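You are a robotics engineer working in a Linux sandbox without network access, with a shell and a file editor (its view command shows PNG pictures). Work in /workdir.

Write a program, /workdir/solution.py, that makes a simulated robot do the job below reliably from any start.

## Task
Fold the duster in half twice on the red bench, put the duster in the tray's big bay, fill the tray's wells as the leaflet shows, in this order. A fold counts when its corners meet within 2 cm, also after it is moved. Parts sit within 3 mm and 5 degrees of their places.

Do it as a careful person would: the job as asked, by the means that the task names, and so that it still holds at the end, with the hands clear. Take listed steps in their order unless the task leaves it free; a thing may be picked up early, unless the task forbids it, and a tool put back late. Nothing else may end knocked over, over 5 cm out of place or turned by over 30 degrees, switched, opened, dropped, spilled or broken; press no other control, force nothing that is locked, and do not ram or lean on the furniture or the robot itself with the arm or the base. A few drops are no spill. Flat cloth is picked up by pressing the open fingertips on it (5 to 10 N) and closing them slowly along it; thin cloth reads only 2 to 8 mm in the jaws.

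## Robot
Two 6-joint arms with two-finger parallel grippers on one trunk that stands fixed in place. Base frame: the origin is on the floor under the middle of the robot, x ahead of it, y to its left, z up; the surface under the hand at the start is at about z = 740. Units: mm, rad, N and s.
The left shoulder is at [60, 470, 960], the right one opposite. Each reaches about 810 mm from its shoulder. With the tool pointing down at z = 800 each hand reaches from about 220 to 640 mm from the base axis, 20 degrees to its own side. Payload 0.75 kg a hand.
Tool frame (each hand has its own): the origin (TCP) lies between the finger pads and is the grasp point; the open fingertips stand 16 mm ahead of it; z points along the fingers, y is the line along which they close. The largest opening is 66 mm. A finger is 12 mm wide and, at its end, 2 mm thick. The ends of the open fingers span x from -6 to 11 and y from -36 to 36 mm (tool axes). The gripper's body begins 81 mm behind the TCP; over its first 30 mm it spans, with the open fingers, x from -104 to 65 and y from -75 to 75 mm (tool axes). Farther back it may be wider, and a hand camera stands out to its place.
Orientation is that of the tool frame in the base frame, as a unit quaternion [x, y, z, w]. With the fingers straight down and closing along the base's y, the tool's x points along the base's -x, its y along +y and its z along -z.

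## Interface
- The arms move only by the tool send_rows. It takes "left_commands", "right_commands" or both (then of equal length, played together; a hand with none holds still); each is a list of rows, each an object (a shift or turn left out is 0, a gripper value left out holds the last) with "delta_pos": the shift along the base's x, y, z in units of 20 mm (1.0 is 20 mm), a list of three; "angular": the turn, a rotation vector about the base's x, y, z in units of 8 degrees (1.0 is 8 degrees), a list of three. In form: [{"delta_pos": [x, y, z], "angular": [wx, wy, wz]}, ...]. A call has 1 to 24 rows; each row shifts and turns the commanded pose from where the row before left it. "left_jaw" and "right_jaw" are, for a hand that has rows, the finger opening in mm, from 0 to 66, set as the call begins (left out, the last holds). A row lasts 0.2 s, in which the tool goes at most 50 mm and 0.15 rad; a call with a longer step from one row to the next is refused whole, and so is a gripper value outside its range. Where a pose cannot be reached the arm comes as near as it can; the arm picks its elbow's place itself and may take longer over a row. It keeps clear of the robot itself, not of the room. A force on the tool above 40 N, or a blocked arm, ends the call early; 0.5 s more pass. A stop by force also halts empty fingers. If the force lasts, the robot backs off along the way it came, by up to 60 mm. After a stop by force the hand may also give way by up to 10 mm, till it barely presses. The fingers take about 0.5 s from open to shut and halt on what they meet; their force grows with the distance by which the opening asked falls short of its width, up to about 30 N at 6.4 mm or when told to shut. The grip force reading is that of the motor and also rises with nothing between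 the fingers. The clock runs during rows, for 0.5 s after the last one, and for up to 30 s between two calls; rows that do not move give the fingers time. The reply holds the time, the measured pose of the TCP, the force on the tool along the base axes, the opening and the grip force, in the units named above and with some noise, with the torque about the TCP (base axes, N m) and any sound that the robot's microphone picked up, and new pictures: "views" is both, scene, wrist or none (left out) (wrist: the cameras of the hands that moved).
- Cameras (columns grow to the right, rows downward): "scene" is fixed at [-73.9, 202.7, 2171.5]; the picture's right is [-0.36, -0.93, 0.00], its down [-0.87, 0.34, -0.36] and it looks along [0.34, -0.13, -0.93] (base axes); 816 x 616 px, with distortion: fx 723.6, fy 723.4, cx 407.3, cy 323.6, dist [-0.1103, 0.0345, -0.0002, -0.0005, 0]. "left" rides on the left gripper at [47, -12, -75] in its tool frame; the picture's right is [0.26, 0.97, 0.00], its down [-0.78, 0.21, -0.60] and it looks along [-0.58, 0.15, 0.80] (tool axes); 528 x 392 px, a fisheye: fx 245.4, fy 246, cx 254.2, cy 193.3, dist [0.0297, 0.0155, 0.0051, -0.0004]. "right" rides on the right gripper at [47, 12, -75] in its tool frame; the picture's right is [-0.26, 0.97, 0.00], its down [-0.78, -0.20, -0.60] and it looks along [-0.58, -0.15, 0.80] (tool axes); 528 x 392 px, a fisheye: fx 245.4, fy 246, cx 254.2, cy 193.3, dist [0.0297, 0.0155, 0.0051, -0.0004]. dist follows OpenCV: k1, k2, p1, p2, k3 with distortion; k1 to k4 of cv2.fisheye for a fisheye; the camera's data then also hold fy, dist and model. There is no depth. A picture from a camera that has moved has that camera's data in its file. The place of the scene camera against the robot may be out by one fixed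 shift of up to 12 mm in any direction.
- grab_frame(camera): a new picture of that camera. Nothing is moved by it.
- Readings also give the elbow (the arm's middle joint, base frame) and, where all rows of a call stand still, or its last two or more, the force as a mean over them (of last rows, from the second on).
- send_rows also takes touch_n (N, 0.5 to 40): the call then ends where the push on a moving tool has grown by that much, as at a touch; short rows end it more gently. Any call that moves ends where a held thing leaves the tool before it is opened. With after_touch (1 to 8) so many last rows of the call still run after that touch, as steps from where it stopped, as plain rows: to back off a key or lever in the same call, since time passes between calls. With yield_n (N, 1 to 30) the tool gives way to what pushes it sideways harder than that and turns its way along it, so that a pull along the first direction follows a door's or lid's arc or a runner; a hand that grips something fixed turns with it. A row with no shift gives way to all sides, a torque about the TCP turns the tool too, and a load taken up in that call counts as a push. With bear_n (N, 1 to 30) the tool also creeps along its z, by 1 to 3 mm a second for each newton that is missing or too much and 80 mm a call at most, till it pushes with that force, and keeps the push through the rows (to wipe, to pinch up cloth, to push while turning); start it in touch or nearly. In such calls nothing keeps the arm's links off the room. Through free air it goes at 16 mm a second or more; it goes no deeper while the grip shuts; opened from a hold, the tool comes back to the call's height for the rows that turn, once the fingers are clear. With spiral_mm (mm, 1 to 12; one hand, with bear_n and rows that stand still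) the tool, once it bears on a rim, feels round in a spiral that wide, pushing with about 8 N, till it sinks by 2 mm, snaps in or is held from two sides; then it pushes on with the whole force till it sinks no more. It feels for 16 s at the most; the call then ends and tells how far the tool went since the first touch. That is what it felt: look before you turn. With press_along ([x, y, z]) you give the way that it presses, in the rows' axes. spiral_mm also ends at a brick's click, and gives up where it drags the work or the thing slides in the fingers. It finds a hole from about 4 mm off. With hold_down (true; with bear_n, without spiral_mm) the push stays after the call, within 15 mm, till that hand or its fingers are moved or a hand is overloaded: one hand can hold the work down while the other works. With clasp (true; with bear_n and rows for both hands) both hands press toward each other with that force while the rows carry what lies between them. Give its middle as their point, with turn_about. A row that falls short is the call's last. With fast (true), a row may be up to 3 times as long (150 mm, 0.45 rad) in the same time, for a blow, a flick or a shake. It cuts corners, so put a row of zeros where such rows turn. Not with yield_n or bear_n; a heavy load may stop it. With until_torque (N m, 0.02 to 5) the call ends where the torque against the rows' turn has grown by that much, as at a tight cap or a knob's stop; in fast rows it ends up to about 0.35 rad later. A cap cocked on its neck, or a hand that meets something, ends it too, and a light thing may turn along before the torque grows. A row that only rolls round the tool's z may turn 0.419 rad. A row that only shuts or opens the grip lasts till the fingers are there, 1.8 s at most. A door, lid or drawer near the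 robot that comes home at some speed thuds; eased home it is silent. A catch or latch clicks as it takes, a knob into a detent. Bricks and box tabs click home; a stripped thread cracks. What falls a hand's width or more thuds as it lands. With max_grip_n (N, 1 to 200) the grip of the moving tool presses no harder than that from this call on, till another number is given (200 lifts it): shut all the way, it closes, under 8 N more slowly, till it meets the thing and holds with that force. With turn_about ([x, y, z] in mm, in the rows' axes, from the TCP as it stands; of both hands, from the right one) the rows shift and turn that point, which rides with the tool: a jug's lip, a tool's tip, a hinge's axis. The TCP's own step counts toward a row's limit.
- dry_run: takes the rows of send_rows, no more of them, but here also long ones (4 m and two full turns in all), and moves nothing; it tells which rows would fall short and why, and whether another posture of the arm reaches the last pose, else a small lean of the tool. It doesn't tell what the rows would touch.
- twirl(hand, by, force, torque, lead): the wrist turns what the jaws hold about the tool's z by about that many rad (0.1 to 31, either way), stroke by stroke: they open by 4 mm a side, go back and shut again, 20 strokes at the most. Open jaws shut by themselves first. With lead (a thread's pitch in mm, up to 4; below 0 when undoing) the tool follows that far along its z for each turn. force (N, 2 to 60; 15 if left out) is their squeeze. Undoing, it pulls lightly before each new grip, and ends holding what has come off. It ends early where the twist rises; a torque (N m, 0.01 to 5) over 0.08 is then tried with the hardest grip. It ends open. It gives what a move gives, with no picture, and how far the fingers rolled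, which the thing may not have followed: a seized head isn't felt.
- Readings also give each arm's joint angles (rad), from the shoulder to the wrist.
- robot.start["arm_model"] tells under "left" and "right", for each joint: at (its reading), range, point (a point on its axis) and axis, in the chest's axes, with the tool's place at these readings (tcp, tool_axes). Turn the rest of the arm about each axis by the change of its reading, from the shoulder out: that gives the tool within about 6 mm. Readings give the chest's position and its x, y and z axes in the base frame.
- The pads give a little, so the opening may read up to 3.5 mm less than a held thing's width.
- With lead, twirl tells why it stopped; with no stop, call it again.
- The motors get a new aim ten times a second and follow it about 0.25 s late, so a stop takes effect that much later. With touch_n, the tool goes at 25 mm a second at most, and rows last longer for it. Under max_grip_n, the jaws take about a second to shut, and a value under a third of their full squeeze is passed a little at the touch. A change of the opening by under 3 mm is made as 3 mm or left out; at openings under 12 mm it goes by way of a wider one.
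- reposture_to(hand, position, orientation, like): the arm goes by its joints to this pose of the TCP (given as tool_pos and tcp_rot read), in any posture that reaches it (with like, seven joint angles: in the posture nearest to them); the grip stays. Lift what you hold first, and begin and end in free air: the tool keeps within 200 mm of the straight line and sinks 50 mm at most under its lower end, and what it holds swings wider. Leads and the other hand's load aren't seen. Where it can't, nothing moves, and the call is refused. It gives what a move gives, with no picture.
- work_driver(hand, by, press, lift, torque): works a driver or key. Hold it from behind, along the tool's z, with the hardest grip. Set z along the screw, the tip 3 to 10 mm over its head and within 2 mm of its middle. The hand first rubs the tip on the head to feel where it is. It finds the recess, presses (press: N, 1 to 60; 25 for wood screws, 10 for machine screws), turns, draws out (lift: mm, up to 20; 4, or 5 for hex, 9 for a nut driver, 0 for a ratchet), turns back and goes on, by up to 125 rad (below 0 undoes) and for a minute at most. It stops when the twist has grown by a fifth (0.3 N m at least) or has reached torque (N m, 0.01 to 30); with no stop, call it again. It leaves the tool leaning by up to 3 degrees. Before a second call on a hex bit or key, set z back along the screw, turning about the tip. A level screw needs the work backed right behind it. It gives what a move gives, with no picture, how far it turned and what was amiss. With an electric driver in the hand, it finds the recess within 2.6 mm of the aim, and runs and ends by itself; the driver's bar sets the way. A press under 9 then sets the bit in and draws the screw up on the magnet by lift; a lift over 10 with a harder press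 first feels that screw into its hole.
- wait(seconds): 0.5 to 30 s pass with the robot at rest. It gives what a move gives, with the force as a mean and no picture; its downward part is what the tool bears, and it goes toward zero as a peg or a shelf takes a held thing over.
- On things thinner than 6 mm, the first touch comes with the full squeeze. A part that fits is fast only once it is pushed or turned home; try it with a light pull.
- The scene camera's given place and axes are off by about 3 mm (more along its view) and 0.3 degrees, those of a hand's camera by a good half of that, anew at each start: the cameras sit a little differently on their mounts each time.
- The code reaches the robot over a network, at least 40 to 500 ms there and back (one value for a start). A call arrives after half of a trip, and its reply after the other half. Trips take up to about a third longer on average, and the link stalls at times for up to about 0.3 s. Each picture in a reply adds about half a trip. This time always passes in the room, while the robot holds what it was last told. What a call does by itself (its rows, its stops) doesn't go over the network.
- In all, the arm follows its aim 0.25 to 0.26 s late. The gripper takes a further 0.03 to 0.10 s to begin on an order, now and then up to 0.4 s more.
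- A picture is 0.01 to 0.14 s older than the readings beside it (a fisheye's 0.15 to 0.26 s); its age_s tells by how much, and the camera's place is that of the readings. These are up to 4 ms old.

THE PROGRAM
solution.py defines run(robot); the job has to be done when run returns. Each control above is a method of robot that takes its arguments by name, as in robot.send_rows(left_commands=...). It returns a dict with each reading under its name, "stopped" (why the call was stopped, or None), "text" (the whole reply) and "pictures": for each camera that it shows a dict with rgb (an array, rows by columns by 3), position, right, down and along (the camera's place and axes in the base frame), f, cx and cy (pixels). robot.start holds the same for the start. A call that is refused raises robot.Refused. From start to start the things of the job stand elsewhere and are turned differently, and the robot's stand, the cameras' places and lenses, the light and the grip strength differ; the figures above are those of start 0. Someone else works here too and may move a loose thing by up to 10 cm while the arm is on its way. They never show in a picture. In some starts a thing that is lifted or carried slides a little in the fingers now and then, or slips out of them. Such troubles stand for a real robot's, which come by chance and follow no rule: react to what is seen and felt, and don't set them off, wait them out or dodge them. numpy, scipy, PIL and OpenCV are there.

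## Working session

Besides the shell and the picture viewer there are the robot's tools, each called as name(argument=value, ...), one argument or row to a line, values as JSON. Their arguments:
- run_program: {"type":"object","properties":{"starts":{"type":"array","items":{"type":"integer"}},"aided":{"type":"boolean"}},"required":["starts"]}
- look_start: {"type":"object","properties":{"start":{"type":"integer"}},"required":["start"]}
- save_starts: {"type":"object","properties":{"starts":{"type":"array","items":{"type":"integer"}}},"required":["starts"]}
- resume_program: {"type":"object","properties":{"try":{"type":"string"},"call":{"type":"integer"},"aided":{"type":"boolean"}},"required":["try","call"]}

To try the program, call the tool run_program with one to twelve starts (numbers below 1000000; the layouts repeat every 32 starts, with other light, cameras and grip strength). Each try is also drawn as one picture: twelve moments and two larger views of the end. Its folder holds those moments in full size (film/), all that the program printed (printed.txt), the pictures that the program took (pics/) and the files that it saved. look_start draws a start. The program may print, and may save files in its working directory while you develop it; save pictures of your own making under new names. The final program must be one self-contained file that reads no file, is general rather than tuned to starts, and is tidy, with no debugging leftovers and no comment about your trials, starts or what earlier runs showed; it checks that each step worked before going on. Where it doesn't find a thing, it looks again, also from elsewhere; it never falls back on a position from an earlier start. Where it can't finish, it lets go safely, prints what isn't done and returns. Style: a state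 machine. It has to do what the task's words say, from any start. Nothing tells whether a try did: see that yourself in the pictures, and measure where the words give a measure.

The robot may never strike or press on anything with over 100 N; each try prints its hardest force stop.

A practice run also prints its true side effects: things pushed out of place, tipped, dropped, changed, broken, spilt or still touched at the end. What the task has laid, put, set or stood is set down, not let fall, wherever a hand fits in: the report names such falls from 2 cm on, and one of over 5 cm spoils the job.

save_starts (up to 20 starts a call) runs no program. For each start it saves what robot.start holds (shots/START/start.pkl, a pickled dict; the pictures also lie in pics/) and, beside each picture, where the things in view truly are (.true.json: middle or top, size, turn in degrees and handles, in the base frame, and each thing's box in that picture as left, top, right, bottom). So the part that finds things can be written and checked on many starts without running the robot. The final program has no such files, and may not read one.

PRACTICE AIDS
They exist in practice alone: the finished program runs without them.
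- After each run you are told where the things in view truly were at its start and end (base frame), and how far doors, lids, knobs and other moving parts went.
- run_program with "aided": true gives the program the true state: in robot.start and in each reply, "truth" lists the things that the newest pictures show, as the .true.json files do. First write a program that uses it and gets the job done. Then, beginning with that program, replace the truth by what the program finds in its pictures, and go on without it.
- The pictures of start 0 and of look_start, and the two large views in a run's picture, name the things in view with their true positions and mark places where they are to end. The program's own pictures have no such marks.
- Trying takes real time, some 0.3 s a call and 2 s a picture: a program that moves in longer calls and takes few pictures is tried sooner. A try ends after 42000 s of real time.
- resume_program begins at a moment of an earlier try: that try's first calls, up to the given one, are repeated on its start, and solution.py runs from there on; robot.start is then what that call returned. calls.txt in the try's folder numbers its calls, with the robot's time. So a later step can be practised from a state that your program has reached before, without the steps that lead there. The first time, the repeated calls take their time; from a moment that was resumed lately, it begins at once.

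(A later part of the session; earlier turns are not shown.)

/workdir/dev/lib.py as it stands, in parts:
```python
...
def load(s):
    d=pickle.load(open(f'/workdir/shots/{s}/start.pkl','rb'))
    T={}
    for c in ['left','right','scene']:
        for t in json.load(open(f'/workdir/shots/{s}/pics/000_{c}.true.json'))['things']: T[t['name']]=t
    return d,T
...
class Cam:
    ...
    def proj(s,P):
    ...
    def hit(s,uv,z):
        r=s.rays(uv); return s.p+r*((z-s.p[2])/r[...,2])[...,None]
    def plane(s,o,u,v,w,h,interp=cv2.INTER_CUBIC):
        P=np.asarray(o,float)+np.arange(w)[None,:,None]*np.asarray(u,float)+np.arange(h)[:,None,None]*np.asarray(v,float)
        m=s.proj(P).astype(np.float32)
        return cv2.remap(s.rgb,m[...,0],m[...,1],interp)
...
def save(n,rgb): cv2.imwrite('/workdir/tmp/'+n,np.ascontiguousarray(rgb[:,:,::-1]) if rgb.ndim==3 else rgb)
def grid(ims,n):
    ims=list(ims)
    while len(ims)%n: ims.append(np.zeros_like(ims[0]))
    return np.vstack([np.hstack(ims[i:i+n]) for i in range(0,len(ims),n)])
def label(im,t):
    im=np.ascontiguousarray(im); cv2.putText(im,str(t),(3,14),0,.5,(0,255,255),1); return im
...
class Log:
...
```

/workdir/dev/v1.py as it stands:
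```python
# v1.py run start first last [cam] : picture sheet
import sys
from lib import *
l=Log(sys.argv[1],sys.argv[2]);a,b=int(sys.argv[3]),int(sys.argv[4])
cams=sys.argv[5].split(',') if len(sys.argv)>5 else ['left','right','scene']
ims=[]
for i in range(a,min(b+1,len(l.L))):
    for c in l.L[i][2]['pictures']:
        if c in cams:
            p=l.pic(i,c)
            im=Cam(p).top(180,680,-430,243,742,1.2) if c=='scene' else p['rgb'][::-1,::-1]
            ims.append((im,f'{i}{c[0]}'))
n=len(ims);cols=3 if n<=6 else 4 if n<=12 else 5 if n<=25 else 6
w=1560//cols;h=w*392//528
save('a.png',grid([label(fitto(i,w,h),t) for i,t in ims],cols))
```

View /workdir/start0/pics/000_scene.png

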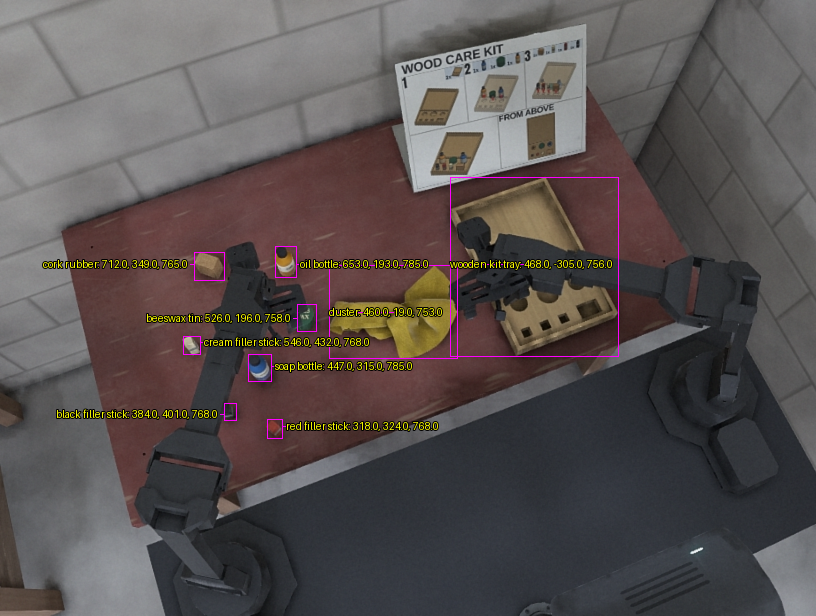

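```bash
cd /workdir/dev && python3 v1.py 36 1 0 78 && python3 - <<'P'
from lib import *
l=Log(36,1)
print([(i,list(x[2]['pictures'])) for i,x in enumerate(l.L) if x[2]['pictures']])
print([t for t in l.L[5][2]['truth'] if t['name']=='duster'] if isinstance(l.L[5][2]['truth'],list) else l.L[5][2]['truth'])
P
```

```text
[(0, ['scene', 'left', 'right']), (2, ['left']), (3, ['right']), (5, ['scene']), (7, ['left']), (8, ['right']), (12, ['left']), (13, ['right']), (16, ['left']), (17, ['right']), (19, ['left']), (20, ['right']), (24, ['left']), (25, ['right']), (28, ['left']), (29, ['right']), (31, ['left']), (32, ['right']), (34, ['scene']), (36, ['right']), (39, ['right']), (42, ['right']), (45, ['left']), (48, ['left']), (51, ['left']), (53, ['right']), (55, ['right']), (57, ['right']), (59, ['right']), (61, ['right']), (63, ['right']), (65, ['right']), (67, ['right']), (70, ['left']), (71, ['right']), (73, ['left']), (74, ['right']), (76, ['scene']), (79, ['right']), (84, ['right']), (86, ['scene']), (88, ['scene']), (90, ['scene']), (92, ['scene']), (94, ['scene']), (99, ['left']), (100, ['right']), (102, ['scene'])]
[{'name': 'duster', 'centre': [486.0, 22.0, 742.0], 'corners': [[325.0, 173.0, 742.0], [344.0, -130.0, 745.0], [620.0, -124.0, 746.0], [601.0, 181.0, 741.0]], 'top_z': 771.0, 'own_corners': [[325.0, 173.0, 742.0], [597.0, 174.0, 771.0], [589.0, -126.0, 742.0], [349.0, -133.0, 757.0]], 'lies_open': 0.89}]
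```

View /workdir/tmp/a.png

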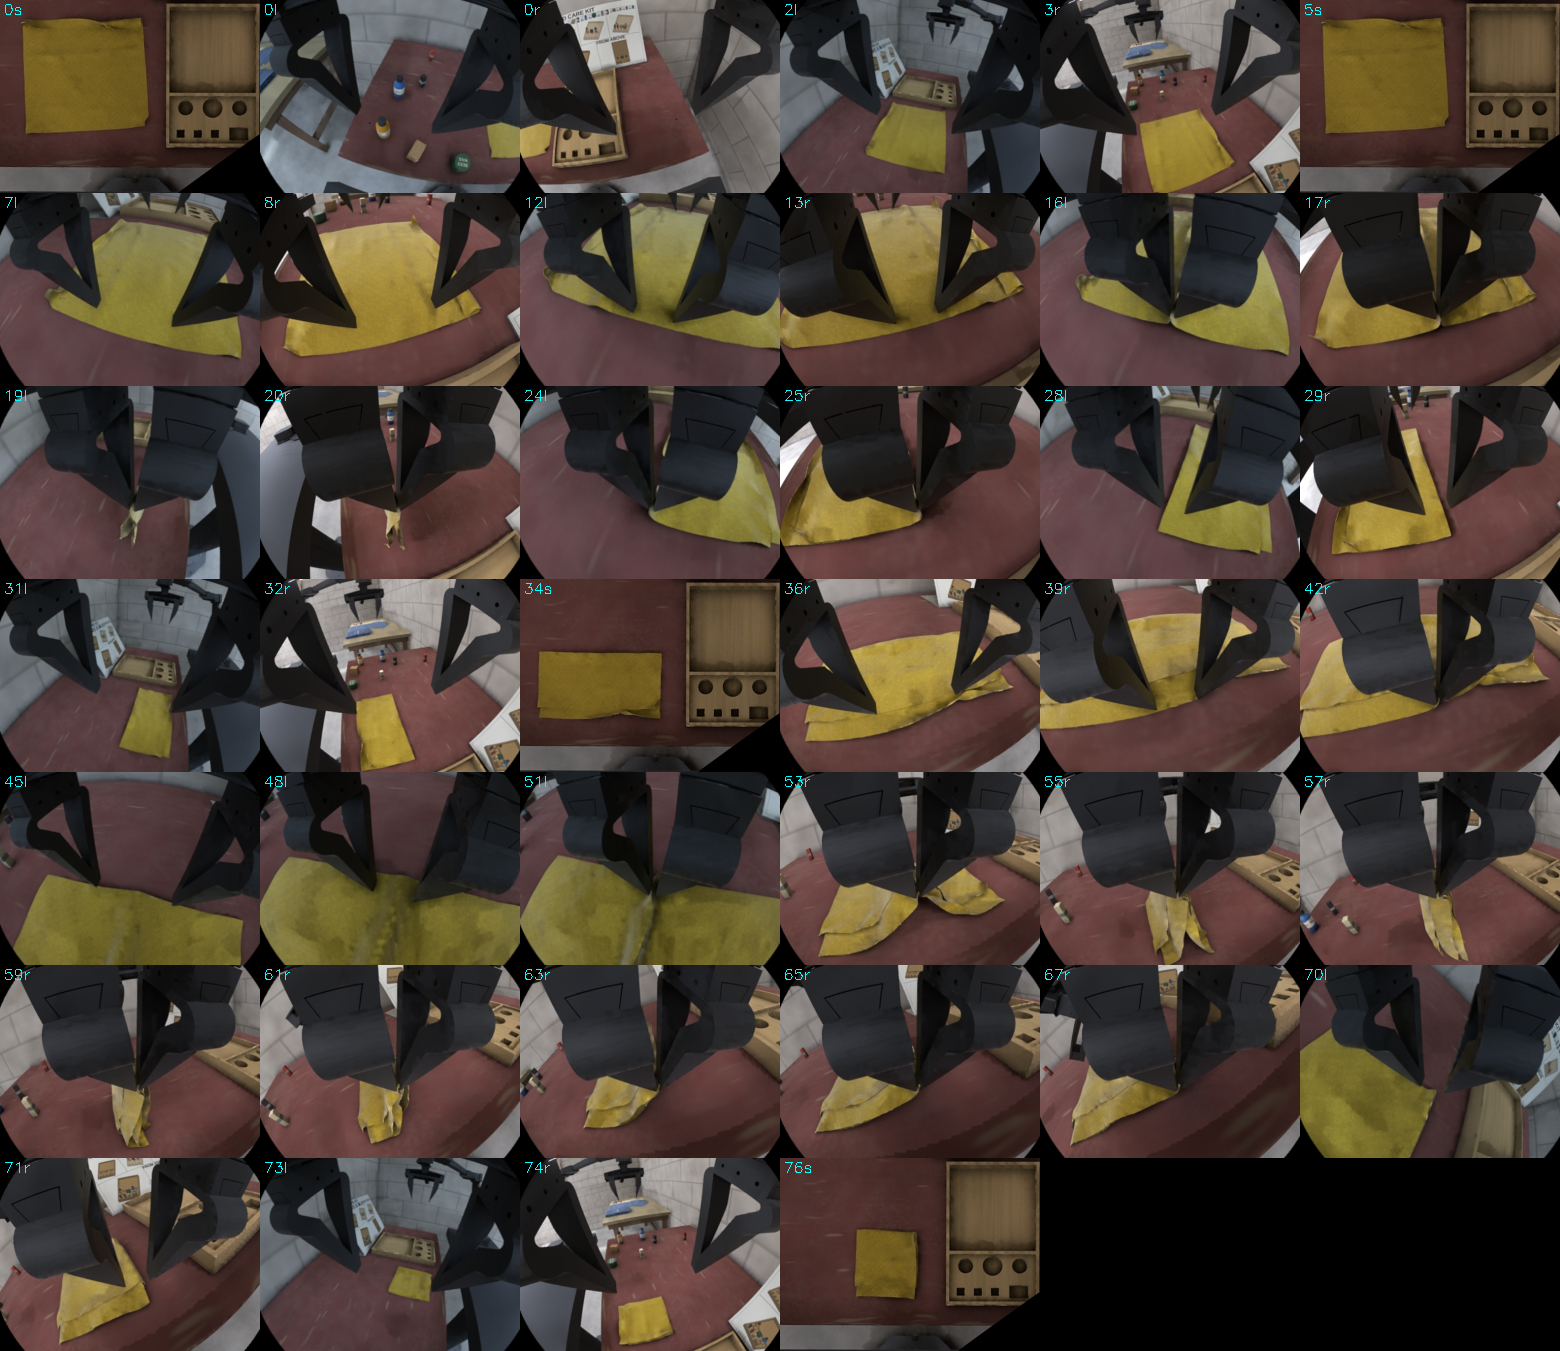

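```bash
cd /workdir/dev && cat > lf.py <<'P'
from lib import *
ims=[]
for s in range(32):
    d,T=load(s);im=d['pictures']['scene']['rgb'];c=Cam(d['pictures']['scene'])
    t=np.array(T['wooden kit tray']['centre'])
    u=c.proj(t+[300,0,140]).astype(int)
    g=cv2.GaussianBlur(im,(0,0),1).min(2);x0,y0=max(u[0]-190,0),max(u[1]-150,0)
    sub=g[y0:u[1]+150,x0:u[0]+190];m=(sub>np.percentile(sub,97)*.86).astype(np.uint8);m=cv2.morphologyEx(m,cv2.MORPH_CLOSE,np.ones((9,9)))
    k=max(cv2.findContours(m,0,1)[0],key=cv2.contourArea);h=cv2.convexHull(k)
    for e in range(2,40):
        q=cv2.approxPolyDP(h,e,True)[:,0]
        if len(q)<=4:break
    q=np.float32(q+[x0,y0]);W=c.hit(q,850);o=np.argsort(W[:,0]);near=sorted(o[:2],key=lambda i:-W[i,1]);far=sorted(o[2:],key=lambda i:-W[i,1])
    H=cv2.getPerspectiveTransform(q[far+near],np.float32([[0,0],[420,0],[0,297],[420,297]]))
    w=cv2.warpPerspective(im,H,(420,297),flags=cv2.INTER_CUBIC)
    ims.append(label(np.vstack([w[28:70,150:410],np.hstack([w[205:290,40:170],w[205:290,250:380]])]),s))
save('a.png',grid(ims,6))
P
python3 lf.py
```

```text
Traceback (most recent call last):
  File "/workdir/dev/lf.py", line 14, in <module>
    H=cv2.getPerspectiveTransform(q[far+near],np.float32([[0,0],[420,0],[0,297],[420,297]]))
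cv2.error: OpenCV(4.12.0) /io/opencv/modules/imgproc/src/imgwarp.cpp:3565: error: (-215:Assertion failed) src.checkVector(2, CV_32F) == 4 && dst.checkVector(2, CV_32F) == 4 in function 'getPerspectiveTransform'
```

View /workdir/tmp/a.png

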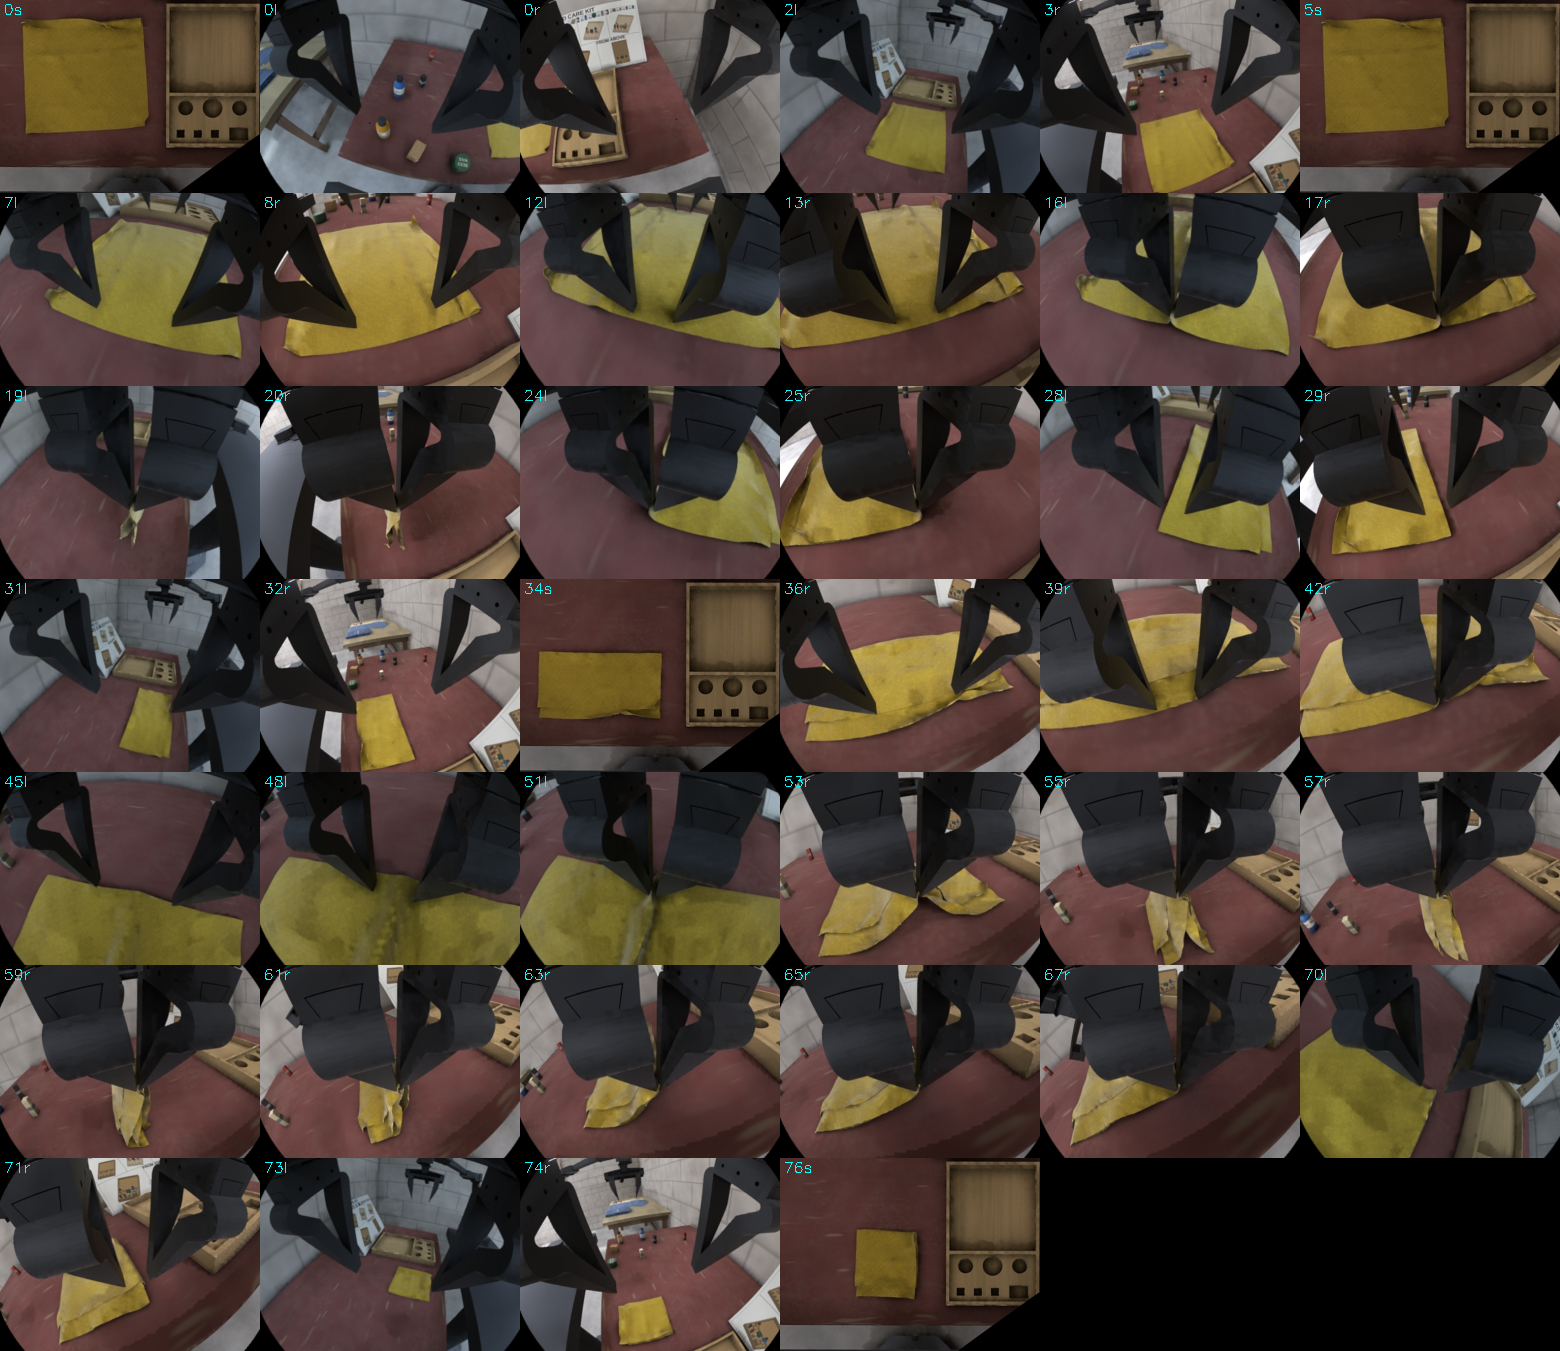

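```bash
cd /workdir/dev && cat > lf.py <<'P'
from lib import *
ims=[]
for s in range(32):
    d,T=load(s);im=d['pictures']['scene']['rgb'];c=Cam(d['pictures']['scene'])
    t=np.array(T['wooden kit tray']['centre']);up=np.array([.28,0,.96])
    sub=c.plane(np.array([t[0]+245,t[1]+330,740])+up*340,[0,-1,0],-up,660,380)
    g=cv2.GaussianBlur(sub,(0,0),2).min(2).astype(np.float32)
    k=np.full((330,450),-1.,np.float32);k[15:-15,15:-15]=1;k[25:-25,25:-25]=.08
    y,x=np.unravel_index(np.argmax(r:=cv2.matchTemplate(g,k-k.mean(),cv2.TM_CCORR)),r.shape)
    w=sub[y+15:y+315,x+15:x+435]
    ims.append(label(np.vstack([w[28:72,150:410],np.hstack([w[195:290,40:170],w[195:290,250:380]])]),s))
save('a.png',grid(ims,6))
P
python3 lf.py && echo ok
```

```text
ok
```

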